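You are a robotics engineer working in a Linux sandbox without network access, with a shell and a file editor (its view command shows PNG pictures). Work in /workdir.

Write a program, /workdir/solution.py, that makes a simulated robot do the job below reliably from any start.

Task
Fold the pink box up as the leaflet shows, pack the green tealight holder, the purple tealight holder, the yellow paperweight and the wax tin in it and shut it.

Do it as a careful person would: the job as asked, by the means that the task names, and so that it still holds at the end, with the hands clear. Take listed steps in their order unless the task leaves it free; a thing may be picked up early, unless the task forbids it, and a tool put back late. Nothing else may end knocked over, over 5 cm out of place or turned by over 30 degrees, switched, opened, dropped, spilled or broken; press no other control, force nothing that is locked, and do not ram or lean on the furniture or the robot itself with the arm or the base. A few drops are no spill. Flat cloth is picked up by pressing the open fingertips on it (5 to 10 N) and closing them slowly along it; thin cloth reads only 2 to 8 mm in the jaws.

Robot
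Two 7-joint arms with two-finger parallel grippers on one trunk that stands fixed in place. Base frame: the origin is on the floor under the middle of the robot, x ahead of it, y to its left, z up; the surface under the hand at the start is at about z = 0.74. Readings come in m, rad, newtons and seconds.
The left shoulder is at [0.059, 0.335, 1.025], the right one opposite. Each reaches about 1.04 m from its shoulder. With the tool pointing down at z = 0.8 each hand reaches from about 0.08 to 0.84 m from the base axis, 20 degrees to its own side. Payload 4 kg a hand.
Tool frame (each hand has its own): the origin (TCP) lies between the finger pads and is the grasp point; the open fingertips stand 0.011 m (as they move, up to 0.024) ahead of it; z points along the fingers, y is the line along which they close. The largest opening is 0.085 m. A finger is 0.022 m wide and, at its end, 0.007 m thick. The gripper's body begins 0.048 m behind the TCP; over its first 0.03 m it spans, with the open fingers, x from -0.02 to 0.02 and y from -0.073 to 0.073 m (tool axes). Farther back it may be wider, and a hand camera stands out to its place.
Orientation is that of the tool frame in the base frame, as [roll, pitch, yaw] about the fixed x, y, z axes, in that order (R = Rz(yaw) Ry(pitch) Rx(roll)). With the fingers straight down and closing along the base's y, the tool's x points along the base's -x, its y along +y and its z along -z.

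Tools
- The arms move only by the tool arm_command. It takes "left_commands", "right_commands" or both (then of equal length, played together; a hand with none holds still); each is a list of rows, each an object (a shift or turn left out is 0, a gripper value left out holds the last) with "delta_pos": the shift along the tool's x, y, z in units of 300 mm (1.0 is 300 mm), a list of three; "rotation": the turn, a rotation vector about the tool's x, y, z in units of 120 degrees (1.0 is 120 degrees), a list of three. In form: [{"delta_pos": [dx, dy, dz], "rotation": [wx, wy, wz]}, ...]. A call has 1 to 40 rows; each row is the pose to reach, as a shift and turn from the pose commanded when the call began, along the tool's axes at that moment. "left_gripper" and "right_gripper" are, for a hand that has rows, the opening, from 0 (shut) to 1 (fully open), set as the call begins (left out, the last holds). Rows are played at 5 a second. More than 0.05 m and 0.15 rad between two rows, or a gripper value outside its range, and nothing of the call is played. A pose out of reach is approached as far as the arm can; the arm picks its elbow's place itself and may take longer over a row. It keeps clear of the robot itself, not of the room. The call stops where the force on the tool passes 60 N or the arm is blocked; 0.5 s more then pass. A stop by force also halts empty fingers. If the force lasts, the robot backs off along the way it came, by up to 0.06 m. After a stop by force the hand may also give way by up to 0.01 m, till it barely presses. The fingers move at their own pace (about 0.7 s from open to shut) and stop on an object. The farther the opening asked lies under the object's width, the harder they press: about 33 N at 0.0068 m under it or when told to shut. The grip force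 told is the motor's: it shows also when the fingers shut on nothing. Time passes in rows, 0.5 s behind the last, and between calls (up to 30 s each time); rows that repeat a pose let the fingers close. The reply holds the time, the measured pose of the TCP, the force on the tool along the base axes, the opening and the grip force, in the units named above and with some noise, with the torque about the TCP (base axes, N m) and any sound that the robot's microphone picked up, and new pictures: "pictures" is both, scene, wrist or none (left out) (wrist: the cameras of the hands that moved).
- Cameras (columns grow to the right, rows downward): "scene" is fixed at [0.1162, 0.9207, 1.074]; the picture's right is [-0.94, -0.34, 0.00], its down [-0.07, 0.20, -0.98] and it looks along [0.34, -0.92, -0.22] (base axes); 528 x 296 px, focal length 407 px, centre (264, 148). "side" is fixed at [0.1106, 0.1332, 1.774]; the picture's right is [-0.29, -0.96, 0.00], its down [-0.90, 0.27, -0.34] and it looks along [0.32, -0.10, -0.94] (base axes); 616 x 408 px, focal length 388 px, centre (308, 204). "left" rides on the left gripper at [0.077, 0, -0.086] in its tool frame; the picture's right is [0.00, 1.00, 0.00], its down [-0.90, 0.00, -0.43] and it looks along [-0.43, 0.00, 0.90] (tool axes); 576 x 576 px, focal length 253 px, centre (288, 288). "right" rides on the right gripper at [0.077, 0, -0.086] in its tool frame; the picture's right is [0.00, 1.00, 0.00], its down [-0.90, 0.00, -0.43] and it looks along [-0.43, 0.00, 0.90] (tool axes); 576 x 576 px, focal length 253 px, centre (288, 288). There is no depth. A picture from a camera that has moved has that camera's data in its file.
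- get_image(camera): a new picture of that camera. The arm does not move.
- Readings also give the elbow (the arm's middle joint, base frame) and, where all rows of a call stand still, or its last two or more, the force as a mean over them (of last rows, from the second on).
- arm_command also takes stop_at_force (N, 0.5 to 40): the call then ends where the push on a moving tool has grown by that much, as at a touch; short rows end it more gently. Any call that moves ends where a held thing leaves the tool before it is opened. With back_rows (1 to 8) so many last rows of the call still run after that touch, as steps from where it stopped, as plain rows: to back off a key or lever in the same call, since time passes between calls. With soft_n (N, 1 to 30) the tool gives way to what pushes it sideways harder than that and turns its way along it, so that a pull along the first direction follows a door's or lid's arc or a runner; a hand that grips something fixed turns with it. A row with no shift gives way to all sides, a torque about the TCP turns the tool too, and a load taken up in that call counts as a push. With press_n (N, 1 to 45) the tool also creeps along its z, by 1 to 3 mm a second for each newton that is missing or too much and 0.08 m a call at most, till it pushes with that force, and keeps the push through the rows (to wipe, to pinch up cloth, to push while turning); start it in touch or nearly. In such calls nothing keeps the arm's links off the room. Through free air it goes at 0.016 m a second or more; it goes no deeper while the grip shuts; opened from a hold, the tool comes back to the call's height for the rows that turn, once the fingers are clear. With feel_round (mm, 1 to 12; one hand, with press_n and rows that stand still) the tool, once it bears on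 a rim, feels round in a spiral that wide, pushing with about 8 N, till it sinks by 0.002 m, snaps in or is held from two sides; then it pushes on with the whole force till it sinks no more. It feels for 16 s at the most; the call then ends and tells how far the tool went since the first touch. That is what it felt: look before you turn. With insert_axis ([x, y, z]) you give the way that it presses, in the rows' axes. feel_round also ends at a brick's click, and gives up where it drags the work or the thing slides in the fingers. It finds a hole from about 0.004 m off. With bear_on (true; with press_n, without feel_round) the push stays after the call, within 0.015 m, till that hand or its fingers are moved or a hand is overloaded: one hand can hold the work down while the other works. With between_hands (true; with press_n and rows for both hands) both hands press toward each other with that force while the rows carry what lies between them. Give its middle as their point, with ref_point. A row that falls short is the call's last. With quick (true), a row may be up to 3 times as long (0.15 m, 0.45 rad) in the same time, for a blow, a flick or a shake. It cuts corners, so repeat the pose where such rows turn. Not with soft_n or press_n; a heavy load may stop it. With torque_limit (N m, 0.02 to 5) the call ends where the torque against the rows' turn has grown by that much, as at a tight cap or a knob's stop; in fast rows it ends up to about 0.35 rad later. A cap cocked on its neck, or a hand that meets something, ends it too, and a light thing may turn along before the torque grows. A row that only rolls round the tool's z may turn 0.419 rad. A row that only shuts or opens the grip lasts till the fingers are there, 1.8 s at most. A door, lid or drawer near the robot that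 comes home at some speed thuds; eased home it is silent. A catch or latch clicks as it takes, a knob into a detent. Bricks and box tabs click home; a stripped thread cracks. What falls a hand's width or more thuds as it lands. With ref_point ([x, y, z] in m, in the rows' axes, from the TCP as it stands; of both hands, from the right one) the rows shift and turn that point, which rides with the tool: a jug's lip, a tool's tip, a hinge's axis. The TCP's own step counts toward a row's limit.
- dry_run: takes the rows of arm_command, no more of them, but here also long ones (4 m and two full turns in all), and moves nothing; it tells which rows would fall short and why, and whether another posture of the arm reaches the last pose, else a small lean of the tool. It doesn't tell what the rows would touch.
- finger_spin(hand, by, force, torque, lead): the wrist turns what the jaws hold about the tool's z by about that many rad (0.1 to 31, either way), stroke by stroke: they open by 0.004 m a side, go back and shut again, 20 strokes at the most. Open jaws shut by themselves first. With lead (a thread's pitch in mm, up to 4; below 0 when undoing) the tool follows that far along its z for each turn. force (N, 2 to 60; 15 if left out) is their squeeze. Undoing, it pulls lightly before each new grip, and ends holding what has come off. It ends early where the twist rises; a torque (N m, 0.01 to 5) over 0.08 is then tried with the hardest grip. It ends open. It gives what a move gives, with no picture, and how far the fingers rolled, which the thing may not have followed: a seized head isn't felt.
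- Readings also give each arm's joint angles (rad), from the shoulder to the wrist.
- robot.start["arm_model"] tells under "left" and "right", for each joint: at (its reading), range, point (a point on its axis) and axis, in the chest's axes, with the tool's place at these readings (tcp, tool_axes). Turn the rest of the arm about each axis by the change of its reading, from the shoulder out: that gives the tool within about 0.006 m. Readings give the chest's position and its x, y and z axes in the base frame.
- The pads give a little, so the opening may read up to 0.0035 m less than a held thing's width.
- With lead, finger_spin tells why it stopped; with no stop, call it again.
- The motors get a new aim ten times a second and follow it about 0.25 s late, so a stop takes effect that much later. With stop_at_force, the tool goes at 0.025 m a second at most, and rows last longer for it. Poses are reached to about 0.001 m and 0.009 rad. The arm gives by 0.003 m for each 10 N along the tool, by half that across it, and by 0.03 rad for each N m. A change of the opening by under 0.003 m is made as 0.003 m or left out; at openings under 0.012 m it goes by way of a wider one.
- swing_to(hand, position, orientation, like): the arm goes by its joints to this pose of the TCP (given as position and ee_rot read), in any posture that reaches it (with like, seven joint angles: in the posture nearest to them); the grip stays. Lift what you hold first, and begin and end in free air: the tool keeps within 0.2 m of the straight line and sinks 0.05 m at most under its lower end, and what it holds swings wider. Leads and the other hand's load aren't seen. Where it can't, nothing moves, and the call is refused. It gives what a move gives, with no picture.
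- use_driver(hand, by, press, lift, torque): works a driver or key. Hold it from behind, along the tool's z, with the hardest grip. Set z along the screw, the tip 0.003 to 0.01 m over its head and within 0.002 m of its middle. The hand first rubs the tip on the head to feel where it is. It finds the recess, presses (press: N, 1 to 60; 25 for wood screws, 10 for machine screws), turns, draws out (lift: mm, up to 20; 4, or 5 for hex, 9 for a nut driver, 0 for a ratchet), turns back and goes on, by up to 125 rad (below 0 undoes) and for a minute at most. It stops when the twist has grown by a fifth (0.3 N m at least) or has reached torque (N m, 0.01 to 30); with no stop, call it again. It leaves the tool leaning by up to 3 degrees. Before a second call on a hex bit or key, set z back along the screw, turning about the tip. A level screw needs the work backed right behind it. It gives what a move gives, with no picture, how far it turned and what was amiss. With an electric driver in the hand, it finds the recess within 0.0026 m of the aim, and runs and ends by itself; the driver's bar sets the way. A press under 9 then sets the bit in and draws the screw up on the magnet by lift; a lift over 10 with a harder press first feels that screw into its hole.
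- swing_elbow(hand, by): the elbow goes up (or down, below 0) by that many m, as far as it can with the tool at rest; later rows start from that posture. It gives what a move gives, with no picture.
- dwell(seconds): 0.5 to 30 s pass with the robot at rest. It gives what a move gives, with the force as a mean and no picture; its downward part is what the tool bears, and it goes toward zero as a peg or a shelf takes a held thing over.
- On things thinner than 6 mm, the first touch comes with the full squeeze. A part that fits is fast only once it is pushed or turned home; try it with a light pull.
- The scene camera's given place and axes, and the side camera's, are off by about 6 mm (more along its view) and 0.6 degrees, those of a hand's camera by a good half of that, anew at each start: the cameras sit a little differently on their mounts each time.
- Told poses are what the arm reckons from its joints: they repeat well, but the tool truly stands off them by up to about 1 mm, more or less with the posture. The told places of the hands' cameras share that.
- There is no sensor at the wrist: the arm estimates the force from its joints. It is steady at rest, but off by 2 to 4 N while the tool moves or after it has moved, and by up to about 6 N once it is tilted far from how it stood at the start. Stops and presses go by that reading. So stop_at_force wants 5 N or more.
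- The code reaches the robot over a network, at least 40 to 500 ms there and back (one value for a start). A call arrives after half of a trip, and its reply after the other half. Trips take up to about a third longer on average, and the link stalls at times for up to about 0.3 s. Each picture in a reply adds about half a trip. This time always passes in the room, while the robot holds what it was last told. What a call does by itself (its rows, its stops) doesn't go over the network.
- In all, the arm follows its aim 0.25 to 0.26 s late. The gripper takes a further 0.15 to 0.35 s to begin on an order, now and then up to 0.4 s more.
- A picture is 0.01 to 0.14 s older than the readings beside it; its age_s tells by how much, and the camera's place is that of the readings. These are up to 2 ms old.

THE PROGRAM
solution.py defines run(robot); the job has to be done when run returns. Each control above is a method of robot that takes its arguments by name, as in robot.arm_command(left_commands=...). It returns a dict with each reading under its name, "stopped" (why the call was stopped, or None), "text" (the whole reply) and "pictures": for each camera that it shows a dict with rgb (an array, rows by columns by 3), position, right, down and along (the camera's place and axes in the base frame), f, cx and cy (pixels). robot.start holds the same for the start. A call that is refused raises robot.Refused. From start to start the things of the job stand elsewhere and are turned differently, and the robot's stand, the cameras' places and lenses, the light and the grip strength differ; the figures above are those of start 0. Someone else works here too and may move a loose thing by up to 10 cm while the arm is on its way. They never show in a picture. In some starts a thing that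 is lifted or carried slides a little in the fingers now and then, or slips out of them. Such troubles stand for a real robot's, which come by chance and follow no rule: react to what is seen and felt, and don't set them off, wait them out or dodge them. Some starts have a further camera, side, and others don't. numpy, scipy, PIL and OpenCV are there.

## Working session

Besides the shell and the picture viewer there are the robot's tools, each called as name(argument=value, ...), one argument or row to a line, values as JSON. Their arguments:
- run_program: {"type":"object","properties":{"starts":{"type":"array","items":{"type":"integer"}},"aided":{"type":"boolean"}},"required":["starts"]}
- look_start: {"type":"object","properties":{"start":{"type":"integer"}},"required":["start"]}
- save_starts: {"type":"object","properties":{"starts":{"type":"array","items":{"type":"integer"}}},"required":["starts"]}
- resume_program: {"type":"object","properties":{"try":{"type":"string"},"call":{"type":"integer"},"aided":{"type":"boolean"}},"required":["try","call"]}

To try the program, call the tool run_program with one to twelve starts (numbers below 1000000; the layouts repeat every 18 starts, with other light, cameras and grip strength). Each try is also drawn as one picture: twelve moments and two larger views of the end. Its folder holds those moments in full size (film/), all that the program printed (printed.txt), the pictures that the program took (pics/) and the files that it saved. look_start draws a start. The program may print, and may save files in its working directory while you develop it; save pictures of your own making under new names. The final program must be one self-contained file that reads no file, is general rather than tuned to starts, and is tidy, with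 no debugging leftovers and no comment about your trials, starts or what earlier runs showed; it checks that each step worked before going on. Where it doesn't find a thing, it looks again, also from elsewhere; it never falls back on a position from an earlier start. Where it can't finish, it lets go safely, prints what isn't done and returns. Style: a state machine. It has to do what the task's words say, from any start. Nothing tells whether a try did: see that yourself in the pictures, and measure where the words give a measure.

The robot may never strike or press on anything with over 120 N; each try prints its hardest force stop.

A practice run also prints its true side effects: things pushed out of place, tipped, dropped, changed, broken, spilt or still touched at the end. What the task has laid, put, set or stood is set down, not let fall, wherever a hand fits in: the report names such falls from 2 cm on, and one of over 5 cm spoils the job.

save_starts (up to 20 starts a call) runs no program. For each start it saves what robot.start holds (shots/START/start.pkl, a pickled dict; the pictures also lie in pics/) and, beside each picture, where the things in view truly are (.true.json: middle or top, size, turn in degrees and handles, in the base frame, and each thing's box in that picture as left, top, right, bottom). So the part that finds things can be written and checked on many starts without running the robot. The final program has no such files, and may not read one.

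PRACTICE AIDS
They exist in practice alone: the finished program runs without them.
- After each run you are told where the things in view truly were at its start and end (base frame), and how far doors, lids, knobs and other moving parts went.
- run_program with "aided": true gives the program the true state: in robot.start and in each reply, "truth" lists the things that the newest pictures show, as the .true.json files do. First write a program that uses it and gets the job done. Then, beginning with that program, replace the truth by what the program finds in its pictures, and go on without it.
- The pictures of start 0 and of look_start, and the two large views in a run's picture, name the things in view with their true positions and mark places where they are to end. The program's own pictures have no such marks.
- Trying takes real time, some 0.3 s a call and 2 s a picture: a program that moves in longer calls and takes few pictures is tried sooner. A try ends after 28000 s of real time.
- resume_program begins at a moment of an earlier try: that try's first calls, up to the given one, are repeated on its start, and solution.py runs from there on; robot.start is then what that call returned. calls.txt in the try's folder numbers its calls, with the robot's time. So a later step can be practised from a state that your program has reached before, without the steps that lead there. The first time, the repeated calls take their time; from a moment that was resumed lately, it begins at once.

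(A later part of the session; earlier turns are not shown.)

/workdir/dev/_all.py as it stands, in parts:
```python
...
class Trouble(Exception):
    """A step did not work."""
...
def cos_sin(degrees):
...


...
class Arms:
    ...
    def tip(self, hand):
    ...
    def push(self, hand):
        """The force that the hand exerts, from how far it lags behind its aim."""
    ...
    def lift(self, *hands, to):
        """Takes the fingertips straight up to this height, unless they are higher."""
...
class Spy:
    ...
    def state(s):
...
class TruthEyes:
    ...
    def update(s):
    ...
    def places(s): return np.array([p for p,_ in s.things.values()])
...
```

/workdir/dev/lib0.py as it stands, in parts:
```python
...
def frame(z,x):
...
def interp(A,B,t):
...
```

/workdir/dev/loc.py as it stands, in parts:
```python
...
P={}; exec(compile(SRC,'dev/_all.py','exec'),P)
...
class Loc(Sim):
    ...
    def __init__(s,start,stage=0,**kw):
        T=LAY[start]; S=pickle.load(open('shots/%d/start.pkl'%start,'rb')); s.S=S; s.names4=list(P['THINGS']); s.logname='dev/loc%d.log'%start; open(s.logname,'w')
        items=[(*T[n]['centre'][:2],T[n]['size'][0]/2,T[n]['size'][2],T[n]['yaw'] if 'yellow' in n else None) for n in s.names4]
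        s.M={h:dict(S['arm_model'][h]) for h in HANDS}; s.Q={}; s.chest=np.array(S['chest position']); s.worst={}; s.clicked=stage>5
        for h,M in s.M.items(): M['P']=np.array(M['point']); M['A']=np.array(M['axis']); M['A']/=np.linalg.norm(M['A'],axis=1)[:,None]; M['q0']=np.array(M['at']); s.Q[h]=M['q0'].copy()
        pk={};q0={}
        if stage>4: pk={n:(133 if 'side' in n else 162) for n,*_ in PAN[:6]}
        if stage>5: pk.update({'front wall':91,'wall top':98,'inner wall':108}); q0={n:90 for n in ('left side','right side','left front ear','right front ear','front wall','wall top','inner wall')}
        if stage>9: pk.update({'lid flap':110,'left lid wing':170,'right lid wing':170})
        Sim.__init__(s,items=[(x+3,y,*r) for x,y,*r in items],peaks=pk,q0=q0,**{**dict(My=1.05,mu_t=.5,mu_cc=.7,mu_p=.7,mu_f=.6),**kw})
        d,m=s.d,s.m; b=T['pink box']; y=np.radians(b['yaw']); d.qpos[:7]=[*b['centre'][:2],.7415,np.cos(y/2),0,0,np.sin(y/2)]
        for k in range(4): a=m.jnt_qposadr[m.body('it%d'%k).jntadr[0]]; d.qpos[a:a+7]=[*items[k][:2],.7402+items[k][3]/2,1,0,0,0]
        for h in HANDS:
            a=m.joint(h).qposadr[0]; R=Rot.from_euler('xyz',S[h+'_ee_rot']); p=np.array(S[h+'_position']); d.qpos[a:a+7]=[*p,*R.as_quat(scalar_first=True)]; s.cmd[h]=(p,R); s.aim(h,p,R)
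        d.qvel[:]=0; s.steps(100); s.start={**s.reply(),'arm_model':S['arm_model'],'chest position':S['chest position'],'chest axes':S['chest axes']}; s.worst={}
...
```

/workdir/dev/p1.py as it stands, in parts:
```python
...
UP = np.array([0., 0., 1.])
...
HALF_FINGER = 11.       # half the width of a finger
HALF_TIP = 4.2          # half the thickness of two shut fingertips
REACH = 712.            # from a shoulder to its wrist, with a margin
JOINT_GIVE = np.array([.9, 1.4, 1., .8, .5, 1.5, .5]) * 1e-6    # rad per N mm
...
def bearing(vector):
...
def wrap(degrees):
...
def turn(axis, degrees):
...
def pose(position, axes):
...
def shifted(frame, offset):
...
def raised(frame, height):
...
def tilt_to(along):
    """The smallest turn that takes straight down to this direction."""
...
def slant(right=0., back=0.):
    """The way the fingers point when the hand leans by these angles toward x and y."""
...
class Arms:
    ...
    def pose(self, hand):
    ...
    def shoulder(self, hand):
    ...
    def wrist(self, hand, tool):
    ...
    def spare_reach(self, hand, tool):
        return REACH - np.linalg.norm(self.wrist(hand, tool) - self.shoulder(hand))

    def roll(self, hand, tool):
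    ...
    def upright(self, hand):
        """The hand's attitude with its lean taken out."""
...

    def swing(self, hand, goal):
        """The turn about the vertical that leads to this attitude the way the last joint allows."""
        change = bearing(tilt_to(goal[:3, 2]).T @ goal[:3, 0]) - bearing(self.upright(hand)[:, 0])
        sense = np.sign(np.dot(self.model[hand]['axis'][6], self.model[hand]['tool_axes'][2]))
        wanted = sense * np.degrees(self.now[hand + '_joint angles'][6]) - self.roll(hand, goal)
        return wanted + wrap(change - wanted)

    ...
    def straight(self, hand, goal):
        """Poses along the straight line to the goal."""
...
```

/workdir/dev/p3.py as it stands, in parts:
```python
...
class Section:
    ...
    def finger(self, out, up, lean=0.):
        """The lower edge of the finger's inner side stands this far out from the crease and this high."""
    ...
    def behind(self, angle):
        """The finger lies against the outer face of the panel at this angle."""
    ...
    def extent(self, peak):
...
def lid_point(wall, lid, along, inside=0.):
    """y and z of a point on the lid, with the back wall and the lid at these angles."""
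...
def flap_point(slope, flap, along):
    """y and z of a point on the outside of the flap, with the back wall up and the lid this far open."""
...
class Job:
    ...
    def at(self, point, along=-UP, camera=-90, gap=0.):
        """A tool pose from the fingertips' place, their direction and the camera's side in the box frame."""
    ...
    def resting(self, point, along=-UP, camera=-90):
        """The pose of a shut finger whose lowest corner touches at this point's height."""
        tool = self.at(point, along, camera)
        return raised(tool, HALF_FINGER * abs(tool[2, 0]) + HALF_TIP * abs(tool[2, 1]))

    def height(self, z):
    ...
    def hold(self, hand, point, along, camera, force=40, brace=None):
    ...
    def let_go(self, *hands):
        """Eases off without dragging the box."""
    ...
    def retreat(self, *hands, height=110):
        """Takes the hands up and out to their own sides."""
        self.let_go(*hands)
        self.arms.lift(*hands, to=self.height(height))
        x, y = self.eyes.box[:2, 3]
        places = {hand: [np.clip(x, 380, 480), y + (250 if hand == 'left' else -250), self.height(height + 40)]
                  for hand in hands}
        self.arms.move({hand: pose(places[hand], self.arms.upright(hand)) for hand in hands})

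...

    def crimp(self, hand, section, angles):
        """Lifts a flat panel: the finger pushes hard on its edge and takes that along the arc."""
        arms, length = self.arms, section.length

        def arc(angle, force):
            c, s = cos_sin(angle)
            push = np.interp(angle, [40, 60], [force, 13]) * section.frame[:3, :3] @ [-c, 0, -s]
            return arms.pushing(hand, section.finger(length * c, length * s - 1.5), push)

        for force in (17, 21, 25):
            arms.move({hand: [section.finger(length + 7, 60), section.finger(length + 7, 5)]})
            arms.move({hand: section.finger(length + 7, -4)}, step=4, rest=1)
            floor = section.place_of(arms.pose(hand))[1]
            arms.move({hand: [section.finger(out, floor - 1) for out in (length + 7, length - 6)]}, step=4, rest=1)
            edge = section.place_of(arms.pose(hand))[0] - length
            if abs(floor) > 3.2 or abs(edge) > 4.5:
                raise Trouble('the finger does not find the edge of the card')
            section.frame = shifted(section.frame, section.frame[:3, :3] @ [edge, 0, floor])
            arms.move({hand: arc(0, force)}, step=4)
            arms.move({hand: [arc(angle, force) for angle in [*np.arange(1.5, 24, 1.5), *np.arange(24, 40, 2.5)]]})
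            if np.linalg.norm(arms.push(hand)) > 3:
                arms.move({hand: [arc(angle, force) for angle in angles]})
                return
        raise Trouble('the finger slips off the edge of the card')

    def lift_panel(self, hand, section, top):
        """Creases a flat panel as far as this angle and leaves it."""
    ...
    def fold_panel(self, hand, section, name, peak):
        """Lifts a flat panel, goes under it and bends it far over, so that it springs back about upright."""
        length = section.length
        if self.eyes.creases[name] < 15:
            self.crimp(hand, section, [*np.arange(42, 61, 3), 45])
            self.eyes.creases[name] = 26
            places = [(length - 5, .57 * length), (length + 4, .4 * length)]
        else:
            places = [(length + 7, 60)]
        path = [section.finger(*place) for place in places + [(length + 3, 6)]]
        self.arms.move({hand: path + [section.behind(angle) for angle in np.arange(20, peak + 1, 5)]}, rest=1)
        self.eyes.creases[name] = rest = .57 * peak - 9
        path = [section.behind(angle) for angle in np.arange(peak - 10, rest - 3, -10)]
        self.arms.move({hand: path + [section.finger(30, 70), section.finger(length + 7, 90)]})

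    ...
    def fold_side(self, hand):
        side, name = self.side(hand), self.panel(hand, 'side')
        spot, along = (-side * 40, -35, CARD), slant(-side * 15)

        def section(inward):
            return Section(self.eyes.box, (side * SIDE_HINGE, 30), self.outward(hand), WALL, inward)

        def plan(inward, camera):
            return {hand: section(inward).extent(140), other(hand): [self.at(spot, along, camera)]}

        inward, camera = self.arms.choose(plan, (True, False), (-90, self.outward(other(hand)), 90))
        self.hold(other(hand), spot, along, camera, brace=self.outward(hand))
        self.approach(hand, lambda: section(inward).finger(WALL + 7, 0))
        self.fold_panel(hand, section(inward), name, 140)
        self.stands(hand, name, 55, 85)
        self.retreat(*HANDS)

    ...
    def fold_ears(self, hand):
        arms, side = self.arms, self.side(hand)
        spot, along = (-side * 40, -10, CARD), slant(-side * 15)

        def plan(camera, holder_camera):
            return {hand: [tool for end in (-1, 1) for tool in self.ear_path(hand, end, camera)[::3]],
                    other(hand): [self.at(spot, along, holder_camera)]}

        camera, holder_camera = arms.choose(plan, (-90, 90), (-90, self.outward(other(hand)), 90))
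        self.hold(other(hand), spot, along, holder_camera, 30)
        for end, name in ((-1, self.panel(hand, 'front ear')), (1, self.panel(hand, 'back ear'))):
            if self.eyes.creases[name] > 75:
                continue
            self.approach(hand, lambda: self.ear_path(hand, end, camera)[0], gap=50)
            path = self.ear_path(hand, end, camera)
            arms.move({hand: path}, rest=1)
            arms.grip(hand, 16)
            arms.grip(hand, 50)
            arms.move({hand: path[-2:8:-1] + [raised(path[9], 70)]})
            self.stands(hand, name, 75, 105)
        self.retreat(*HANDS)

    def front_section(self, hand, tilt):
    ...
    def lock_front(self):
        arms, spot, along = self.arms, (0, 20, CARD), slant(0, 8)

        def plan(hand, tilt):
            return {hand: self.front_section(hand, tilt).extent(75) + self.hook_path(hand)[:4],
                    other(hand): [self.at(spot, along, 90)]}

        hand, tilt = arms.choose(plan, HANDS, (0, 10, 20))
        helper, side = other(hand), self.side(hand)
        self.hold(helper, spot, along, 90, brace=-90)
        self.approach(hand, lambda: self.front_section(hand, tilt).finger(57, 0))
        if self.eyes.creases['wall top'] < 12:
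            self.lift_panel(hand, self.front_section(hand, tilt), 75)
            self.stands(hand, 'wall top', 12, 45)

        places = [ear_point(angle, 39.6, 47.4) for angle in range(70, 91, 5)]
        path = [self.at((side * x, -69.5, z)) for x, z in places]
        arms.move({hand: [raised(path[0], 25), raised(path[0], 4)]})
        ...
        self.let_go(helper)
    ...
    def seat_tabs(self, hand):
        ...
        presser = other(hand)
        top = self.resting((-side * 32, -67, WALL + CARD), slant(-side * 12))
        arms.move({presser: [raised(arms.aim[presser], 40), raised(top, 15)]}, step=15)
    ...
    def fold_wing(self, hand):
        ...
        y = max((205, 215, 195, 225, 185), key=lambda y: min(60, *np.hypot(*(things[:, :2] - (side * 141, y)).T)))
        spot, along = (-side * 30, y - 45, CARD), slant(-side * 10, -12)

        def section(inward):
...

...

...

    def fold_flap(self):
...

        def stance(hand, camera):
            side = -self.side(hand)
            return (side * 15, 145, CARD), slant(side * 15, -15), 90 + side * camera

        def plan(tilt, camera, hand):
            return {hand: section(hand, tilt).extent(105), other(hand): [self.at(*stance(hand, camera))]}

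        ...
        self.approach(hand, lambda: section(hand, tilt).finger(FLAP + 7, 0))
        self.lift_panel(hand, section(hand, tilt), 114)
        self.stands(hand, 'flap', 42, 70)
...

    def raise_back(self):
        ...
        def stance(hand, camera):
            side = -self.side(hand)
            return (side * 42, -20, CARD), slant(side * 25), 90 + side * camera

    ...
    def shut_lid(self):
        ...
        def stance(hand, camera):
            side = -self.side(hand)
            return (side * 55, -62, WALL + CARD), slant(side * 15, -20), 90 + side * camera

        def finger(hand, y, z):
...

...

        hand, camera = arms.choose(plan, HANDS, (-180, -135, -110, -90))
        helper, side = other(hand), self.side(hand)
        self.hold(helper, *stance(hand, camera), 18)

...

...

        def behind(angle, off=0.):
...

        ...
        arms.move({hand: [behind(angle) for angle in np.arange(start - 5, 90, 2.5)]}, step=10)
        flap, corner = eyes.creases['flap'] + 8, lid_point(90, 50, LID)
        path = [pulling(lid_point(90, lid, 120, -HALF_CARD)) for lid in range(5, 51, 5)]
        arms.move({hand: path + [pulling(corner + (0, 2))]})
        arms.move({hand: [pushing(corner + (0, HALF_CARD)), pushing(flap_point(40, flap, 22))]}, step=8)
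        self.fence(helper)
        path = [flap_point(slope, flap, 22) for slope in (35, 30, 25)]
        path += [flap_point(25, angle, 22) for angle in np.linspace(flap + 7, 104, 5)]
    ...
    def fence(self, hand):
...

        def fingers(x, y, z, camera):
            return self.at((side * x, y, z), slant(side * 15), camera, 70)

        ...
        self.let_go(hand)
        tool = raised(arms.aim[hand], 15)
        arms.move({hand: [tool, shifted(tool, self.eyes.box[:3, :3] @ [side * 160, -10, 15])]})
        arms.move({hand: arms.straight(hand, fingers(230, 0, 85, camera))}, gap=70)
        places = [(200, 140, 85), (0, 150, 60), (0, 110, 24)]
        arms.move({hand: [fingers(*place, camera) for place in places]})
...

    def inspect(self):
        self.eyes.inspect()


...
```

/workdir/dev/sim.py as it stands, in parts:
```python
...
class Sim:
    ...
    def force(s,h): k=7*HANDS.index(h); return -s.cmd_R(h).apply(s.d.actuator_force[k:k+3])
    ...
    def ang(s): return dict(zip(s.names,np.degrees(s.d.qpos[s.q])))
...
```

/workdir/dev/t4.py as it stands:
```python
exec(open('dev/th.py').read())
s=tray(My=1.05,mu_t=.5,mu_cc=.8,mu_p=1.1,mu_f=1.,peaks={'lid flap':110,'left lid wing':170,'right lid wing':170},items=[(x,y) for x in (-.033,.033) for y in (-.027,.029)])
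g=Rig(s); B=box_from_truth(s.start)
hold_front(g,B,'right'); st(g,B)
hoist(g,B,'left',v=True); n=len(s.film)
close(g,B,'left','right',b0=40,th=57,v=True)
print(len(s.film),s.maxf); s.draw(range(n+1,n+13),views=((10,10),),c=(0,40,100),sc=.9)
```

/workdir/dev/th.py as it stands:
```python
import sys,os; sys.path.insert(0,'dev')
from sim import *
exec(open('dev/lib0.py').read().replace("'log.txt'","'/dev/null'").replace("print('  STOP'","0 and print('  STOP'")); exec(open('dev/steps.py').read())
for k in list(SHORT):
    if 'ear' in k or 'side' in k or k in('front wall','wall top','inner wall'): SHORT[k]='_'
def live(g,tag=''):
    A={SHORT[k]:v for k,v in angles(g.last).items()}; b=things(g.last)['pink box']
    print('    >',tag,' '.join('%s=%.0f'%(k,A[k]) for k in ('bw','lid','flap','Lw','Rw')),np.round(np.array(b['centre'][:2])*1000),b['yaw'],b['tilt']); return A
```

```bash
cd /workdir && grep -A50 '^#200 ' dev/loc7.log | cut -c1-150 | sed 's/Ls=.*in=[0-9]*//' | head -12 | paste - - | cut -c1-200; cat > dev/t6.py <<'E'
import sys; sys.path.insert(0,'dev')
from loc import *
Loc.st=7; s=Loc(7,6); s.d.qpos[0]-=.035
old=P['Arms'].move
def move(a,paths,**k):
    if len(paths)==1 and isinstance(list(paths.values())[0],list) and len(list(paths.values())[0])>20 and 'gap' not in k:
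        h=list(paths)[0]
        for i in range(0,len(paths[h]),3):
            old(a,{h:paths[h][i:i+3]},**k); B=np.linalg.inv(a.robot.job.eyes.box); print(np.round(P['moved'](B,a.tip(h)),1),np.round(B[:3,:3]@s.force(h),1),round(s.ang()['lid flap'],1),round(s.ang()['lid'],1))
    else: return old(a,paths,**k)
P['Arms'].move=move
P['dev_run'](s,9,9,tries=1)
E
python3 dev/t6.py
```

```text
#200 t=313 crimp:513<lift_panel:530<fold_flap:748 | r3 [ 10.  312.3   5.7] F[0 0 0] g0.4 q7 131	       Lw=91 Rw=91 [0.3956, 0.0447, 0.7415] -103.3 0
#201 t=315 crimp:514<lift_panel:530<fold_flap:748 | r4 [ 10.  312.3   0.7] F[0 0 8] g0.4 q7 131	       Lw=91 Rw=91 [0.3957, 0.0447, 0.7415] -103.3 0
#202 t=316 crimp:516<lift_panel:530<fold_flap:748 | r6 [ 10.1 305.3   0.8] F[ 0 11  2] g0.4 q7 129	       Lw=91 Rw=91 [0.3955, 0.0447, 0.7415] -103.3 0
#203 t=317 crimp:521<lift_panel:530<fold_flap:748 | r1 [ 10.2 305.    0.8] F[ 0 16  3] g0.4 q7 128	       Lw=91 Rw=91 [0.3953, 0.0448, 0.7415] -103.4 0
#204 t=322 crimp:522<lift_panel:530<fold_flap:748 | r22 [ 10.5 297.9  21.4] F[ 1 16  4] g0.4 q7 127	       flap=31 Lw=91 Rw=91 [0.3937, 0.0456, 0.7416] -103.5 0
#205 t=327 crimp:524<lift_panel:530<fold_flap:748 | r27 [ 10.  262.2  32.9] F[0 0 0] g0.4 q7 124	       flap=16 Lw=91 Rw=91 [0.3948, 0.0455, 0.7416] -103.6 0
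[ 10.4 306.    2.2] [ 0.7 16.1 -0.4] 1.0 0.2
[ 10.6 305.7   4.4] [ 1.  16.5 -0.8] 4.1 0.3
[ 10.7 305.4   6.7] [ 1.2 16.8 -1.2] 7.3 0.3
[ 10.8 304.9   9. ] [ 1.5 17.1 -1.3] 10.6 0.3
[ 10.8 304.2  12. ] [ 1.4 17.5  0.1] 15.1 0.3
[ 10.7 302.9  16.4] [ 1.3 18.   2.2] 21.6 0.2
[ 10.6 300.8  21.3] [ 1.1 18.2  4.9] 29.3 0.2
[ 10.5 299.9  22.9] [ 1.  18.1  5.8] 31.9 0.3
[ 10.4 296.1  28.5] [ 0.7 16.4  8.4] 41.6 0.3
[ 10.2 290.5  32.9] [ 0.5 12.6  9.2] 52.9 0.3
[ 10.1 284.9  36.5] [ 0.3 10.7 10.9] 62.5 0.3
[ 10.1 278.8  39.2] [ 0.4  8.1 10.9] 72.6 0.3
[ 10.  271.3  34.4] [0.1 4.3 1.7] 83.7 0.2
[ 10.  266.3  34.6] [0.1 4.9 1.8] 91.2 0.2
[ 10.  261.1  33.9] [0.1 4.9 1.8] 100.7 0.2
[ 10.  256.   32.4] [0.1 4.9 1.7] 110.6 0.2
[ 10.1 264.9  33.9] [0.2 3.3 0.6] 94.4 0.2
9 #39 t=44  
[('gre', [-229.0, 67.0, 11.0], 0), ('pur', [278.0, 150.0, 11.0], 0), ('yel', [237.0, 44.0, 9.0], 0), ('wax', [-229.0, -84.0, 9.0], 0)]
```

```bash
cd /workdir && python3 - <<'E'
s=open('/workdir/dev/p3.py').read()
s=s.replace("push = np.interp(angle, [40, 60], [force, 13]) * section.frame[:3, :3] @ [-c, 0, -s]","push = force * section.frame[:3, :3] @ [-c, 0, -s]")
old=s[s.index("            if np.linalg.norm(arms.push(hand)) > 3:"):s.index("        self.arms.move({hand: path + [section.behind(angle)")]
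new='''            if np.linalg.norm(arms.push(hand)) > 4:
                arms.move({hand: [arc(angle, force) for angle in np.arange(42, top + 1, 3)]
                           + [arc(top - 12, force * .6), arc(top * .6, 0)]})
                arms.move({hand: section.finger(*(length + 6) * np.array(cos_sin(top * .5)))})
                return
        raise Trouble('the finger slips off the edge of the card')

    def fold_panel(self, hand, section, name, peak):
        """Lifts a flat panel, goes under it and bends it far over, so that it springs back to where it should."""
        length = section.length
        if self.eyes.creases[name] < 12:
            self.crimp(hand, section, 54)
        path = [section.finger(length + 6, 25), section.finger(length + 4, 5)]
'''
s=s.replace(old,new).replace("def crimp(self, hand, section, angles):","def crimp(self, hand, section, top):")
s=s.replace('''            self.lift_panel(hand, self.front_section(hand, tilt), 75)
''','''            self.crimp(hand, self.front_section(hand, tilt), 75)
            arms.lift(hand, to=self.height(90))
''')
s=s.replace("self.lift_panel(hand, section(hand, tilt), 114)","self.fold_panel(hand, section(hand, tilt), 'flap', 115)").replace("extent(105)","extent(115)")
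s=s.replace("self.arms.move({hand: path + [section.finger(30, 70), section.finger(length + 7, 90)]})","self.arms.move({hand: path + [section.finger(length, 55), section.finger(length + 7, 90)]})")
open('/workdir/dev/p3.py','w').write(s)
E
timeout 560 python3 dev/loc.py 0 99 7
```

```text
=== start 7
0 #4 t=2  
1 #25 t=36  
2 #46 t=73  
3 #70 t=107  
4 #94 t=141 Ls=67 Rs=67 LF=88 RF=88 LB=88 RB=88 [0.4295, 0.0341, 0.7415] -102.6 0 
  !#135 seat_tabs:672<lock_front:653<dev_run:1005 heard: click, click
5 #143 t=207 Ls=89 Rs=89 LF=90 RF=90 LB=88 RB=88 fw=89 top=89 in=90 [0.4271, 0.0346, 0.7415] -102.6 0 
6 #152 t=217  
7 #173 t=254  
8 #195 t=296  
9 #217 t=337  
10 #236 t=368 Ls=89 Rs=89 LF=90 RF=90 LB=88 RB=88 fw=89 top=87 in=92 bw=38 flap=55 Lw=91 Rw=91 [0.3931, 0.0457, 0.7415] -103.9 0 ik=-4@366 q7=0@366
11 #254 t=388  q7=14@386
12 #273 t=420  q7=5@388
13 #291 t=438  
14 #309 t=454  q7=13@452
15 #333 t=496  ik=-34@473
16 #335 t=496 Ls=89 Rs=89 LF=90 RF=90 LB=88 RB=88 fw=89 top=89 in=90 bw=44 lid=45 flap=58 Lw=91 Rw=91 [0.4383, -0.0909, 0.7415] -90.5 0 
[('gre', [37.0, 34.0, 14.0], 0), ('pur', [31.0, -34.0, 14.0], 0), ('yel', [-39.0, -28.0, 12.0], 0), ('wax', [-36.0, 34.0, 12.0], 0)]
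111 s
```

```bash
cd /workdir && grep -A60 '^#310 ' dev/loc7.log | cut -c1-170 | sed 's/Ls=.*in=[0-9]*//;s/<dev_run:[0-9]*//;s/Lw=91 Rw=91//' | grep -v ' pic ' | paste - - | cut -c1-200;  grep -A14 '^#229 ' dev/loc7.log | cut -c1-170 | sed 's/Ls=.*in=[0-9]*//;s/<dev_run:[0-9]*//;s/Lw=91 Rw=91//' | grep -v ' pic ' | paste - - | cut -c1-200
```

```text
#310 t=456 travel:305<approach:459<hold:478 | l7 [-55.  -62.   92.1] F[0 0 0] g0.4 q7 132	       bw=38 flap=55  [0.3911, 0.0464, 0.7415] -103.8 0
#312 t=456 approach:462<hold:478<shut_lid:864 | l1 [-55.  -62.   92.1] F[0 0 0] g0.4 q7 132	       bw=38 flap=55  [0.391, 0.0464, 0.7415] -103.8 0
#313 t=457 bear:468<hold:479<shut_lid:864 | l1 [-55.  -62.   62.8] F[0 0 0] g0.4 q7 134	       bw=38 flap=55  [0.391, 0.0464, 0.7415] -103.8 0
#314 t=459 bear:472<hold:479<shut_lid:864 | l6 [-55.2 -61.7  56.2] F[ 0  1 17] g0.4 q7 137	       bw=38 flap=55  [0.3912, 0.0464, 0.7415] -103.9 0
#315 t=459 lift:261<travel:290<approach:459 | r2 [242.8  59.9 183. ] F[0 0 0] g52.1 q7 103	       bw=38 flap=55  [0.3912, 0.0464, 0.7415] -103.9 0
#316 t=462 travel:305<approach:459<shut_lid:876 | r10 [  5.  249.3 183.8] F[0 0 0] g0.4 q7 115	       bw=38 flap=55  [0.3912, 0.0464, 0.7415] -103.9 0
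#318 t=462 approach:462<shut_lid:876 | r1 [  5.  249.3 183.8] F[0 0 0] g0.4 q7 115	       bw=38 flap=55  [0.3912, 0.0464, 0.7415] -103.9 0
#319 t=463 shut_lid:877<<module>:63 | r3 [  5.  249.3  95.8] F[0 0 0] g0.4 q7 112	       bw=38 flap=55  [0.3912, 0.0464, 0.7415] -103.9 0
#320 t=469 shut_lid:878<<module>:63 | r24 [  5.1  91.6 167.5] F[0 1 1] g0.4 q7 93	       bw=82 lid=7 flap=56  [0.3912, 0.0463, 0.7418] -103.8 0
#321 t=471 shut_lid:881<<module>:63 | r11 [  5.4 -16.1 138.8] F[1 6 1] g0.4 q7 76	       bw=91 lid=46 flap=55  [0.3856, 0.0439, 0.7435] -107.0 2
#322 t=473 shut_lid:882<<module>:63 | r6 [  5.4 -57.6 134.1] F[ 1  8 10] g0.4 q7 68	       bw=82 lid=60 flap=33  [0.3588, 0.0363, 0.7415] -122.9 0
#323 t=474 let_go:486<fence:903<shut_lid:883 | l3 [-58.3 -69.9  60.2] F[-2 -4 -4] g0.4 q7 136	       bw=83 lid=61 flap=33 Lw=93 Rw=93 [0.359, 0.0358, 0.7415] -123.3 0
#324 t=475 fence:905<shut_lid:883 | l6 [-217.4  -78.    92.3] F[0 0 0] g0.4 q7 134	       bw=86 lid=59 flap=56  [0.3613, 0.0309, 0.7415] -127.4 0
#325 t=481 fence:906<shut_lid:883 | l24 [-230.     0.    84.8] F[0 0 0] g69.4 q7 16	       bw=86 lid=59 flap=56  [0.3613, 0.0309, 0.7415] -127.4 0
#326 t=483 fence:908<shut_lid:883 | l12 [  0.  110.   23.8] F[0 0 0] g69.4 q7 -12	       bw=86 lid=59 flap=56  [0.3613, 0.0309, 0.7415] -127.4 0
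#327 t=485 fence:909<shut_lid:883 | l4 [ 0.  84.  23.8] F[0 0 0] g69.4 q7 -12	       bw=86 lid=59 flap=56  [0.3613, 0.0309, 0.7415] -127.4 0
#328 t=488 shut_lid:887<<module>:63 | r13 [  3.6 -71.2  61.3] F[-2 -1  9] g0.4 q7 58	       bw=88 lid=89 flap=26 Lw=90 Rw=90 [0.3761, 0.0211, 0.7415] -127.1 0
#329 t=490 shut_lid:889<<module>:63 | r10 [  5.8 -56.5  97.2] F[  1 -16   8] g0.4 q7 67	       bw=84 lid=67 flap=111 Lw=92 Rw=92 [0.3813, 0.0225, 0.7415] -127.2 0
#330 t=492 shut_lid:890<<module>:63 | r9 [  4.3 -62.   53.4] F[ -2 -27   4] g0.4 q7 61	       bw=87 lid=84 flap=92 Lw=92 Rw=92 [0.3901, 0.0155, 0.7415] -125.8 0
#331 t=493 shut_lid:892<<module>:63 | l2 [  0.8 101.5  24.1] F[2 3 0] g69.8 q7 -12 | r2 [  5.2 -49.6 112.1] F[ 0 -3  2] g0.4 q7 69	       bw=84 lid=63 flap=77  [0.3912, 0.0182, 0.7415] -126.9 0
#332 t=494 lift:261<retreat:491<shut_lid:893 | l3 [  0.  100.  109.7] F[0 0 0] g69.4 q7 -13 | r3 [  4.9 -49.1 112.1] F[ 0 -2  2] g0.4 q7 69	       bw=84 lid=64 flap=74  [0.3918, 0.0177, 0.7415] -127.2
#333 t=496 retreat:495<shut_lid:893 | l8 [-242.7  -60.1  133.4] F[0 0 0] g69.4 q7 2 | r8 [242.7  60.1 125.8] F[0 0 0] g0.4 q7 98	       bw=44 lid=45 flap=58  [0.4383, -0.0909, 0.7415] -90.5 0
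#229 t=360 raise_back:775<<module>:63 | l40 [-29.6 149.2 176.5] F[ 1  0 -2] g2.4 q7 51	       bw=61 lid=3 flap=49  [0.3933, 0.0457, 0.7414] -104.0 0
#230 t=362 raise_back:775<<module>:63 | l5 [-29.7 189.9 150.4] F[ 1  0 -1] g2.4 q7 58	       bw=47 lid=1 flap=56  [0.3933, 0.0457, 0.7414] -104.0 0
#231 t=363 grip:257<raise_back:776 | l4 [-30.  190.  151.6] F[0 0 0] g32.8 q7 58	       bw=41 flap=56  [0.3932, 0.0457, 0.7414] -104.0 0
#232 t=364 raise_back:777<<module>:63 | l2 [-30.  171.9 219.2] F[0 0 0] g32.8 q7 60	       bw=38 flap=55  [0.3932, 0.0457, 0.7414] -104.0 0
#234 t=365 let_go:486<retreat:490<raise_back:779 | r4 [ 42.  -19.5  13.2] F[0 0 0] g0.4 q7 114	       bw=38 flap=55  [0.3932, 0.0457, 0.7415] -104.0 0
#235 t=366 lift:261<retreat:491<raise_back:779 | l3 [-30.  172.2 219.2] F[0 0 0] g32.8 q7 60 | r3 [ 42.  -19.5 110. ] F[0 0 0] g0.4 q7 161	       bw=38 flap=55  [0.3931, 0.0457, 0.7415] -103.9 0
#236 t=368 retreat:495<raise_back:779 | l9 [-242.6  -60.5  126.5] F[0 0 0] g32.8 q7 90 | r9 [242.6  60.5 125.8] F[0 0 0] g0.4 q7 175	       bw=38 flap=55  [0.3931, 0.0457, 0.7415] -103.9 0
```

```bash
cd /workdir && cat > dev/t6.py <<'E'
import sys; sys.path.insert(0,'dev')
from loc import *
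Loc.st=st=int(sys.argv[1]); s=Loc(st,15,**eval(sys.argv[2]))
old=P['Arms'].move
def contacts():
    C={}
    for i,c in enumerate(s.d.contact):
        f=np.zeros(6); mujoco.mj_contactForce(s.m,s.d,i,f); n=[s.m.body(s.m.geom_bodyid[g]).name for g in c.geom]
        if f[0]>.4 and 'world' not in n and 'it' not in n[1][:2] and n[0][:-4]!=n[1][:-4] and 'ear' not in ''.join(n) and 'top' not in n[0]: k='/'.join(n); C[k]=round(C.get(k,0)+f[0],1)
    return C
def move(a,paths,**k):
    import inspect
    if inspect.stack(0)[1].function=='shut_lid' and len(paths)==1 and isinstance(list(paths.values())[0],list):
        h=list(paths)[0]; n=max(1,len(paths[h])//3)
        for i in range(0,len(paths[h]),n):
            old(a,{h:paths[h][i:i+n]},**k); B=np.linalg.inv(a.robot.job.eyes.box); A=s.ang(); print(np.round(P['moved'](B,a.tip(h))),np.round(B[:3,:3]@s.force(h),1),[round(A[k]) for k in ('back wall','lid','lid flap')],a.robot.state()[-32:],contacts())
    else: return old(a,paths,**k)
P['Arms'].move=move
P['dev_run'](s,15,16,tries=1)
E
python3 - <<'E'
s=open('/workdir/dev/loc.py').read()
s=s.replace("        Sim.__init__(","        if stage>10: pk.update({'back wall':78})\n        Sim.__init__(")
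s=s.replace("        for k in range(4): a=m","""        if stage>5 and abs(b['yaw'])<104 or stage>5 and b['yaw']<0: d.qpos[:2]-=min(.1,max(0,b['centre'][0]-.39))*np.array([-np.sin(y),np.cos(y)])
        if stage>14: items=[(*(d.qpos[:2]+np.array([[np.cos(y),-np.sin(y)],[np.sin(y),np.cos(y)]])@P['THINGS'][n].slot/1000),0,i[3]+.006) for n,i in zip(s.names4,items)]
        for k in range(4): a=m""")
open('/workdir/dev/loc.py','w').write(s)
E
python3 dev/t6.py 7 {} | cut -c1-220
```

```text
[  5. 209. 116.] [ 0.   0.3 -0.1] [46, 2, 59] 0.3906, 0.0443, 0.7415] -102.9 0 {'base/inner wall': np.float64(2.8)}
[  5. 157. 152.] [ 0.   0.6 -0.2] [63, 5, 57] 0.3906, 0.0443, 0.7415] -103.0 0 {'base/inner wall': np.float64(2.8)}
[  5.  96. 167.] [-0.1  1.   0.2] [80, 8, 57] 0.3906, 0.0444, 0.7417] -103.0 0 {'base/inner wall': np.float64(2.8), 'lid/rightafol': np.float64(1.0)}
[  5.  88. 168.] [-0.1  1.1  0.2] [83, 8, 57] 0.3906, 0.0444, 0.7416] -103.0 0 {'base/inner wall': np.float64(2.8), 'lid/rightafol': np.float64(0.4), 'lid/rightbfol': np.float64(0.7)}
[  5.  54. 167.] [-0.1  1.5 -0.1] [91, 13, 57] 0.3905, 0.0443, 0.7426] -103.0 1 {'base/inner wall': np.float64(2.8), 'lid/rightbfol': np.float64(1.4)}
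[  5.  25. 155.] [-0.1  1.6 -0. ] [91, 28, 57] 0.3905, 0.0443, 0.7425] -103.0 1 {'base/inner wall': np.float64(2.8), 'lid/rightbfol': np.float64(1.4)}
[  5.  -0. 137.] [-0.   1.6  0.3] [91, 44, 57] 0.3905, 0.0443, 0.7421] -103.1 1 {'base/inner wall': np.float64(2.8), 'lid/rightbfol': np.float64(1.4)}
[  5. -16. 139.] [0.7 5.5 1.4] [91, 47, 57] [0.3857, 0.0421, 0.743] -105.8 1 {'base/inner wall': np.float64(2.8), 'lid/rightbfol': np.float64(4.8), 'lid flap/leftbspr': np.float64(3.9)}
[  8. -38. 140.] [6.4 6.3 3.8] [90, 48, 52] [0.3648, 0.035, 0.7415] -118.5 0 {'base/inner wall': np.float64(2.8), 'lid/rightafol': np.float64(1.8), 'lid/rightbfol': np.float64(6.1), 'lid flap/leftbspr': np.float64(7.8)}
[  6. -58. 134.] [ 1.3  7.2 11.3] [82, 60, 37] 0.3564, 0.0337, 0.7415] -123.4 0 {'base/inner wall': np.float64(2.8), 'lid flap/leftbcpl': np.float64(12.5), 'lid flap/rightbfol': np.float64(11.4)}
[  5. -76.  93.] [-0.3 -1.1  1.7] [86, 76, 57] [0.358, 0.0319, 0.7415] -124.7 0 {'base/inner wall': np.float64(2.8), 'lid/rightbfol': np.float64(1.8)}
[  5. -66.  86.] [ 0.2 -0.5  1.4] [87, 78, 57] [0.359, 0.0314, 0.7415] -124.7 0 {'base/inner wall': np.float64(2.8), 'lid/rightbfol': np.float64(1.3)}
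[  4. -70.  64.] [-1.6  0.4  6.2] [88, 87, 37] [0.359, 0.0314, 0.7415] -124.7 0 {'base/inner wall': np.float64(2.8), 'lid/rightbfol': np.float64(6.1)}
[  4. -70.  61.] [-1.8  0.9  9.2] [88, 88, 27] 0.3589, 0.0313, 0.7415] -124.7 0 {'base/inner wall': np.float64(2.8), 'lid/rightbfol': np.float64(9.2)}
[  5. -81.  62.] [-0.2  4.7  6.7] [91, 85, 33] 0.3516, 0.0326, 0.7416] -123.4 0 {'base/inner wall': np.float64(2.4), 'lid/rightbfol': np.float64(6.9)}
[  5. -83.  94.] [0.1 0.2 0.8] [86, 76, 57] 0.3518, 0.0325, 0.7415] -123.4 0 {'base/inner wall': np.float64(2.4), 'lid/rightbfol': np.float64(0.8)}
[  5. -48.  94.] [ 0.2 -0.1  1.1] [86, 73, 57] 0.3519, 0.0325, 0.7415] -123.4 0 {'base/inner wall': np.float64(2.4), 'lid/rightbfol': np.float64(1.0)}
[  5. -48.  79.] [-0.2 -0.5  1.5] [87, 79, 57] 0.3522, 0.0323, 0.7415] -123.4 0 {'base/inner wall': np.float64(2.4), 'lid/rightbfol': np.float64(1.3)}
[  5. -50.  59.] [-0.9 -2.7 14.4] [87, 89, 24] 0.3522, 0.0323, 0.7415] -123.4 0 {'base/inner wall': np.float64(2.4), 'lid/rightbfol': np.float64(14.2)}
15 #38 t=47  ik=-38@22
16 #40 t=47 Ls=89 Rs=89 LF=90 RF=90 LB=88 RB=88 fw=89 top=89 in=90 bw=45 lid=45 flap=57 Lw=91 Rw=91 [0.3522, 0.0319, 0.7415] -123.8 0 
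[('gre', [33.0, 29.0, 14.0], 0), ('pur', [33.0, -29.0, 14.0], 0), ('yel', [-36.0, -24.0, 12.0], 0), ('wax', [-36.0, 34.0, 12.0], 0)]
```

```bash
cd /workdir && python3 - <<'E'
s=open('/workdir/dev/p1.py').read()
s=s.replace("REACH = 712.            # from a shoulder to its wrist, with a margin","NEAREST, REACH = 275., 712.     # from a shoulder to its wrist, with a margin")
s=s.replace('''        return REACH - np.linalg.norm(self.wrist(hand, tool) - self.shoulder(hand))
''','''        span = np.linalg.norm(self.wrist(hand, tool) - self.shoulder(hand))
        return min(REACH - span, span - NEAREST)
''')
s=s.replace('''    def swing(self, hand, goal):
        """The turn about the vertical that leads to this attitude the way the last joint allows."""
        change = bearing(tilt_to(goal[:3, 2]).T @ goal[:3, 0]) - bearing(self.upright(hand)[:, 0])
        sense = np.sign(np.dot(self.model[hand]['axis'][6], self.model[hand]['tool_axes'][2]))
        wanted = sense * np.degrees(self.now[hand + '_joint angles'][6]) - self.roll(hand, goal)
''','''    def present_roll(self, hand):
        sense = np.sign(np.dot(self.model[hand]['axis'][6], self.model[hand]['tool_axes'][2]))
        return sense * np.degrees(self.now[hand + '_joint angles'][6])

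    def at_ease(self, hand, place):
        """An upright pose at this place, turned only as much as keeps the last joint well off its ends."""
        tool = pose(place, self.upright(hand))
        roll = self.present_roll(hand) + wrap(self.roll(hand, tool) - self.present_roll(hand))
        return pose(place, turn(UP, roll - np.clip(roll, -125, 125)) @ tool[:3, :3])

    def swing(self, hand, goal):
        """The turn about the vertical that leads to this attitude the way the last joint allows."""
        change = bearing(tilt_to(goal[:3, 2]).T @ goal[:3, 0]) - bearing(self.upright(hand)[:, 0])
        wanted = self.present_roll(hand) - self.roll(hand, goal)
''')
open('/workdir/dev/p1.py','w').write(s)
s=open('/workdir/dev/p3.py').read()
s=s.replace("self.arms.move({hand: pose(places[hand], self.arms.upright(hand)) for hand in hands})","self.arms.move({hand: self.arms.straight(hand, self.arms.at_ease(hand, places[hand])) for hand in hands})")
s=s.replace('''touches at this point's height."""''','''touches at this point."""''')
s=s.replace("return raised(tool, HALF_FINGER * abs(tool[2, 0]) + HALF_TIP * abs(tool[2, 1]))","return shifted(tool, tool[:3, :2] @ (np.clip(tool[2, :2] * 20, -1, 1) * (HALF_FINGER, HALF_TIP)))")
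s=s.replace("(-side * 40, -35, CARD)","(-side * 46, -35, CARD)").replace("(-side * 40, -10, CARD)","(-side * 46, -10, CARD)").replace("(0, 20, CARD), slant(0, 8)","(0, 31, CARD), slant(0, 8)")
s=s.replace("(-side * 32, -67, WALL + CARD)","(-side * 36, -67, WALL + CARD)").replace("(-side * 30, y - 45, CARD)","(-side * 38, y - 50, CARD)").replace("(side * 15, 145, CARD)","(side * 22, 138, CARD)").replace("(side * 42, -20, CARD)","(side * 50, -20, CARD)")
s=s.replace("return (side * 55, -62, WALL + CARD), slant(side * 15, -20), 90 + side * camera","return (side * 58, -68, WALL + CARD), slant(side * 28, -22), 90 + side * camera")
s=s.replace("self.hold(helper, *stance(hand, camera), 18)","self.hold(helper, *stance(hand, camera), 26)")
old=s[s.index("        tool = raised(arms.aim[hand], 15)"):s.index("        places = [(200, 140, 85)")]
new='''        tool = raised(arms.aim[hand], 12)
        aside = shifted(tool, side * 90 * self.eyes.box[:3, 0])
        arms.move({hand: [tool, aside]})
        arms.move({hand: arms.straight(hand, arms.at_ease(hand, fingers(230, -30, 85, camera)[:3, 3]))}, gap=70)
        arms.move({hand: arms.straight(hand, fingers(230, 30, 85, camera))})
'''
s=s.replace(old,new)
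# plans must be judged at the real poses
s=s.replace("[self.at(spot, along, camera)]","[self.resting(spot, along, camera)]").replace("[self.at(spot, along, holder_camera)]","[self.resting(spot, along, holder_camera)]").replace("[self.at(spot, along, 90)]","[self.resting(spot, along, 90)]").replace("[self.at(*stance(","[self.resting(*stance(")
open('/workdir/dev/p3.py','w').write(s)
E
sed -i 's/round(C.get(k,0)+f\[0\],1)/round(C.get(k,0)+float(f[0]),1)/; s/and .top. not in n\[0\]/and "top" not in n[0] and "base" not in n/' dev/t6.py; python3 dev/t6.py 7 {} | cut -c1-220
```

```text
[ -5. 209. 116.] [ 0.   0.3 -0.1] [47, 2, 59] [0.391, 0.0443, 0.7415] -103.0 0 {}
[ -5. 157. 152.] [-0.   0.6 -0.3] [63, 5, 57] [0.391, 0.0443, 0.7415] -103.0 0 {}
[ -5.  96. 167.] [-0.  1. -0.] [80, 8, 57] [0.391, 0.0443, 0.7416] -103.0 0 {}
[ -5.  88. 167.] [-0.   1.1  0. ] [83, 7, 57] [0.391, 0.0443, 0.7416] -103.0 0 {'lid/leftafol': 0.8}
[ -5.  54. 167.] [-0.1  1.5 -0.1] [91, 13, 57] [0.391, 0.0444, 0.7422] -103.0 1 {'lid/leftafol': 1.4}
[ -5.  25. 155.] [-0.1  1.6  0. ] [91, 29, 57] [0.391, 0.0444, 0.7422] -103.0 1 {'lid/leftafol': 1.4}
[ -5.  -0. 137.] [-0.   1.6  0.3] [91, 44, 57] [0.391, 0.0444, 0.7419] -103.0 0 {'lid/leftafol': 1.4}
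[ -5. -16. 139.] [-0.1  5.6  1.7] [91, 47, 54] 0.3908, 0.0444, 0.7449] -102.6 3 {'lid/leftafol': 4.9, 'lid flap/rightbcpl': 5.9}
[ -4. -33. 142.] [ 1.9 15.4  8.2] [91, 48, 58] [0.3897, 0.045, 0.7523] -101.6 9 {'lid/leftafol': 15.2, 'lid flap/rightbcpl': 3.8, 'lid flap/rightbspr': 16.6}
[ -5. -60. 130.] [-0.3  1.8  4.5] [86, 58, 45] [0.3769, 0.0602, 0.7415] -90.6 0 {'lid flap/leftafol': 4.4, 'lid flap/rightbcpl': 5.3}
[ -6. -81.  94.] [-1.8 -8.9  4. ] [87, 74, 63] [0.3789, 0.0596, 0.7415] -91.6 0 {'back wall/rightafol': 9.0, 'lid flap/leftafol': 8.8}
[ -8. -73.  88.] [ -5.  -13.8   5.1] [86, 78, 58] [0.3854, 0.0604, 0.7415] -94.9 0 {'back wall/rightafol': 12.3, 'lid/leftafol': 12.0, 'lid flap/leftafol': 3.2}
[ -6. -72.  64.] [-0.9 -3.2  6.2] [91, 85, 40] [0.3863, 0.0607, 0.7415] -95.5 0 {'back wall/rightafol': 7.2, 'lid/leftafol': 6.0}
[ -5. -73.  61.] [-0.9 -3.4  9.1] [91, 86, 29] [0.3862, 0.0609, 0.7415] -95.3 0 {'back wall/rightafol': 7.2, 'lid/leftafol': 9.0}
[ -5. -81.  62.] [-0.4  4.4  7.1] [91, 86, 32] 1 [0.382, 0.062, 0.7423] -95.2 1 {'lid/leftafol': 7.1}
[ -5. -83.  94.] [-0.  -0.1  0.7] [89, 71, 59] [0.3814, 0.0621, 0.7415] -95.6 0 {'back wall/rightafol': 1.5, 'lid flap/leftafol': 0.7}
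[-10. -57.  97.] [ -9.  -17.4   7.3] [85, 71, 106] 0.3956, 0.0577, 0.7415] -101.5 0 {'back wall/rightafol': 15.7, 'lid flap/leftafol': 13.3, 'lid flap/leftbfol': 4.6}
[-10. -59.  81.] [ -9.7 -20.    5.9] [86, 77, 106] 0.3996, 0.0568, 0.7415] -102.6 0 {'back wall/rightafol': 17.4, 'back wall/rightbfol': 1.5, 'lid flap/leftafol': 10.8, 'lid flap/leftbfol': 9.4}
[-10. -61.  53.] [ -9.3 -25.2   4.3] [88, 88, 93] 0.4033, 0.0554, 0.7415] -102.9 0 {'back wall/rightafol': 20.3, 'back wall/rightbfol': 7.5, 'lid flap/leftafol': 15.6, 'lid flap/leftbfol': 14.9}
15 #39 t=55  ik=-129@26
16 #41 t=55 Ls=89 Rs=89 LF=90 RF=90 LB=88 RB=88 fw=89 top=89 in=90 bw=45 lid=45 flap=57 Lw=91 Rw=91 [0.4069, 0.0576, 0.7415] -104.5 0 
[('gre', [36.0, 24.0, 14.0], 0), ('pur', [34.0, -31.0, 14.0], 0), ('yel', [-37.0, -25.0, 12.0], 0), ('wax', [-34.0, 33.0, 12.0], 0)]
```

```bash
cd /workdir && python3 - <<'E'
s=open('/workdir/dev/p3.py').read()
s=s.replace("(-180, -135, -110, -90))\n        helper","(-180, -155, -135))\n        helper")
s=s.replace("lid_point(90, 50, LID)\n","lid_point(90, 42, LID)\n").replace("for lid in range(5, 51, 5)]","for lid in range(6, 43, 6)]").replace("flap_point(40, flap, 22)","flap_point(48, flap, 22)").replace("for slope in (35, 30, 25)]","for slope in (43, 37, 31, 25)]")
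old=s[s.index("        def fingers(x, y, z, camera):"):s.index("    def inspect(self)")]
new='''        def fingers(x, y, z):
            return self.at((side * x, y, z), slant(side * 12, 10), 90, 70)

        self.let_go(hand)
        tool = raised(arms.aim[hand], 12)
        arms.move({hand: [tool, shifted(tool, side * 40 * self.eyes.box[:3, 0])]})
        arms.move({hand: arms.straight(hand, arms.at_ease(hand, fingers(220, -20, 85)[:3, 3]))}, gap=70)
        arms.move({hand: arms.straight(hand, fingers(220, 40, 85)) + [fingers(180, 140, 85), fingers(0, 150, 70)]})
        arms.move({hand: fingers(0, 110, 24)})
        arms.move({hand: fingers(0, 84, 24)}, step=8)

'''
s=s.replace(old,new)
open('/workdir/dev/p3.py','w').write(s)
E
python3 dev/t6.py 7 {} | cut -c1-220;  grep -A14 'let_go' dev/loc7.log | cut -c1-170 | sed 's/Ls=.*in=[0-9]*//;s/<dev_run:[0-9]*//;s/Lw=91 Rw=91//' | grep -v ' pic ' | head -12| paste - - | cut -c1-200
```

```text
[ -5. 209. 116.] [ 0.   0.3 -0.1] [46, 2, 59] 0.3909, 0.0444, 0.7415] -103.0 0 {}
[ -5. 157. 152.] [-0.   0.6 -0.3] [63, 5, 57] 0.3909, 0.0444, 0.7415] -103.0 0 {}
[ -5.  96. 167.] [-0.1  1.   0.1] [80, 8, 57] 0.3909, 0.0444, 0.7416] -103.0 0 {}
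[ -5.  88. 167.] [-0.1  1.1  0.1] [83, 8, 57] 0.3909, 0.0444, 0.7416] -103.0 0 {'lid/leftafol': 0.9}
[ -5.  60. 168.] [-0.1  1.5 -0.2] [91, 10, 57] 0.3909, 0.0444, 0.7425] -103.0 1 {'lid/leftafol': 1.4}
[ -5.  36. 161.] [-0.1  1.5 -0.1] [91, 22, 57] 0.3909, 0.0444, 0.7424] -103.0 1 {'lid/leftafol': 1.4}
[ -5.  14. 149.] [-0.1  1.6  0.1] [91, 35, 57] 0.3909, 0.0444, 0.7423] -103.0 1 {'lid/leftafol': 1.4}
[ -5.  -5. 151.] [-0.   1.4  0.2] [91, 41, 57] [0.3909, 0.0444, 0.742] -103.0 0 {'lid/leftafol': 1.2}
[ -5. -28. 151.] [-0.   0.5  1. ] [90, 42, 58] [0.391, 0.0445, 0.7415] -102.9 0 {'lid flap/leftafol': 1.0}
[ -5. -50. 145.] [-0.   0.3  1.1] [90, 43, 64] [0.391, 0.0445, 0.7415] -102.9 0 {'lid flap/leftafol': 0.9}
[ -5. -78.  94.] [ 0.  -0.1  1.2] [90, 65, 65] [0.391, 0.0445, 0.7415] -102.9 0 {'lid flap/leftafol': 1.0}
[ -5. -70.  88.] [-0.  -2.8  1.9] [86, 70, 82] [0.391, 0.0445, 0.7415] -102.9 0 {'back wall/rightbfol': 4.1, 'lid flap/leftafol': 3.4}
[ -5. -71.  67.] [ 0.1 -3.6  3.3] [86, 77, 91] [0.391, 0.0445, 0.7415] -102.9 0 {'inner wall/lid flap': 1.6, 'back wall/rightbfol': 3.3, 'lid flap/leftafol': 4.4}
[ -5. -72.  57.] [ 0.1 -3.1  1.4] [86, 77, 93] [0.391, 0.0445, 0.7415] -102.9 0 {'back wall/rightbfol': 3.2, 'lid flap/leftafol': 3.3}
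[ -5. -83.  58.] [ 0. -0.  0.] [86, 77, 92] 0.3899, 0.0446, 0.7415] -102.6 0 {'inner wall/lid flap': 2.4, 'back wall/rightbfol': 1.2}
[ -5. -83.  93.] [0. 0. 0.] [53, 43, 57] [0.3626, 0.052, 0.7415] -105.0 0 {}
[ -5. -48.  93.] [-0.  0.  0.] [53, 43, 57] [0.3626, 0.052, 0.7415] -105.0 0 {}
[ -5. -48.  78.] [0. 0. 0.] [53, 43, 57] [0.3626, 0.052, 0.7415] -105.0 0 {}
[ -5. -48.  51.] [0. 0. 0.] [53, 43, 57] [0.3626, 0.052, 0.7415] -105.0 0 {}
15 #39 t=53  ik=-35@23 q7=5@28
16 #41 t=53 Ls=89 Rs=89 LF=90 RF=90 LB=88 RB=88 fw=89 top=89 in=90 bw=44 lid=38 flap=57 Lw=91 Rw=91 [0.3626, 0.0519, 0.7415] -105.1 0 
[('gre', [33.0, 29.0, 14.0], 0), ('pur', [33.0, -24.0, 14.0], 0), ('yel', [-35.0, -22.0, 12.0], 0), ('wax', [-35.0, 32.0, 12.0], 0)]
#22 t=23 move:17<let_go:496<fence:912 | r3 [ 48.9 -63.9  63.9] F[0 0 0] g0.4 q7 15	       bw=90 lid=43 flap=64  [0.391, 0.0445, 0.7415] -102.9 0
#23 t=24 move:17<fence:914<shut_lid:893 | r2 [ 88.9 -63.9  75.9] F[0 0 0] g0.4 q7 12	       bw=90 lid=43 flap=64  [0.391, 0.0445, 0.7415] -102.9 0
#24 t=28 move:17<fence:915<shut_lid:893 | r18 [223.4 -17.2  84.2] F[0 0 0] g69.4 q7 -24	       bw=90 lid=43 flap=64  [0.391, 0.0445, 0.7415] -102.9 0
#25 t=36 move:17<fence:916<shut_lid:893 | r36 [ -0.  150.   69.8] F[0 0 0] g69.4 q7 149	       bw=90 lid=43 flap=64  [0.391, 0.0445, 0.7415] -102.9 0
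#26 t=36 move:17<fence:917<shut_lid:893 | r2 [ -0.  110.   23.8] F[0 0 0] g69.4 q7 150	       bw=90 lid=43 flap=64  [0.391, 0.0445, 0.7415] -102.9 0
#27 t=38 move:17<fence:918<shut_lid:893 | r4 [-0.  84.  23.8] F[0 0 0] g69.4 q7 149	       bw=90 lid=43 flap=64  [0.391, 0.0445, 0.7415] -102.9 0
```

```bash
cd /workdir && python3 dev/t4.py 2>&1 | cut -c1-150 | tail -12
```

```text
    > on flap bw=81 lid=59 flap=42 Lw=91 Rw=91 [-21. -49.] 29.4 0
    > fence bw=88 lid=54 flap=57 Lw=91 Rw=91 [-25. -60.] 47.2 0
    > 25 bw=87 lid=72 flap=57 Lw=91 Rw=91 [-26. -60.] 47.0 0
 #20 l[ -5.2 -66.2  86.5] F[-0.3 -1.3  1.9] r[-0.  84.  23.9] F[0. 0. 0.] 
    > pushed bw=86 lid=75 flap=57 Lw=91 Rw=91 [-26. -59.] 47.0 0
 #21 l[ -3.3 -69.9  61.3] F[3.  1.8 9.5] r[-0.  84.  23.9] F[0. 0. 0.] 
    > in bw=88 lid=88 flap=35 Lw=90 Rw=90 [-27. -59.] 47.0 0
    > off bw=85 lid=69 flap=57 Lw=91 Rw=91 [-30. -68.] 45.8 0
 #23 l[ -3.7 -49.4  58.8] F[ 2.4 -2.4 14.9] r[-0.  84.  23.9] F[0. 0. 0.] 
    > pressed bw=87 lid=89 flap=30 Lw=90 Rw=89 [-30. -68.] 45.7 0
    > end bw=79 lid=57 flap=57 Lw=91 Rw=91 [-29. -68.] 45.2 0
25 26.47365837099054
```

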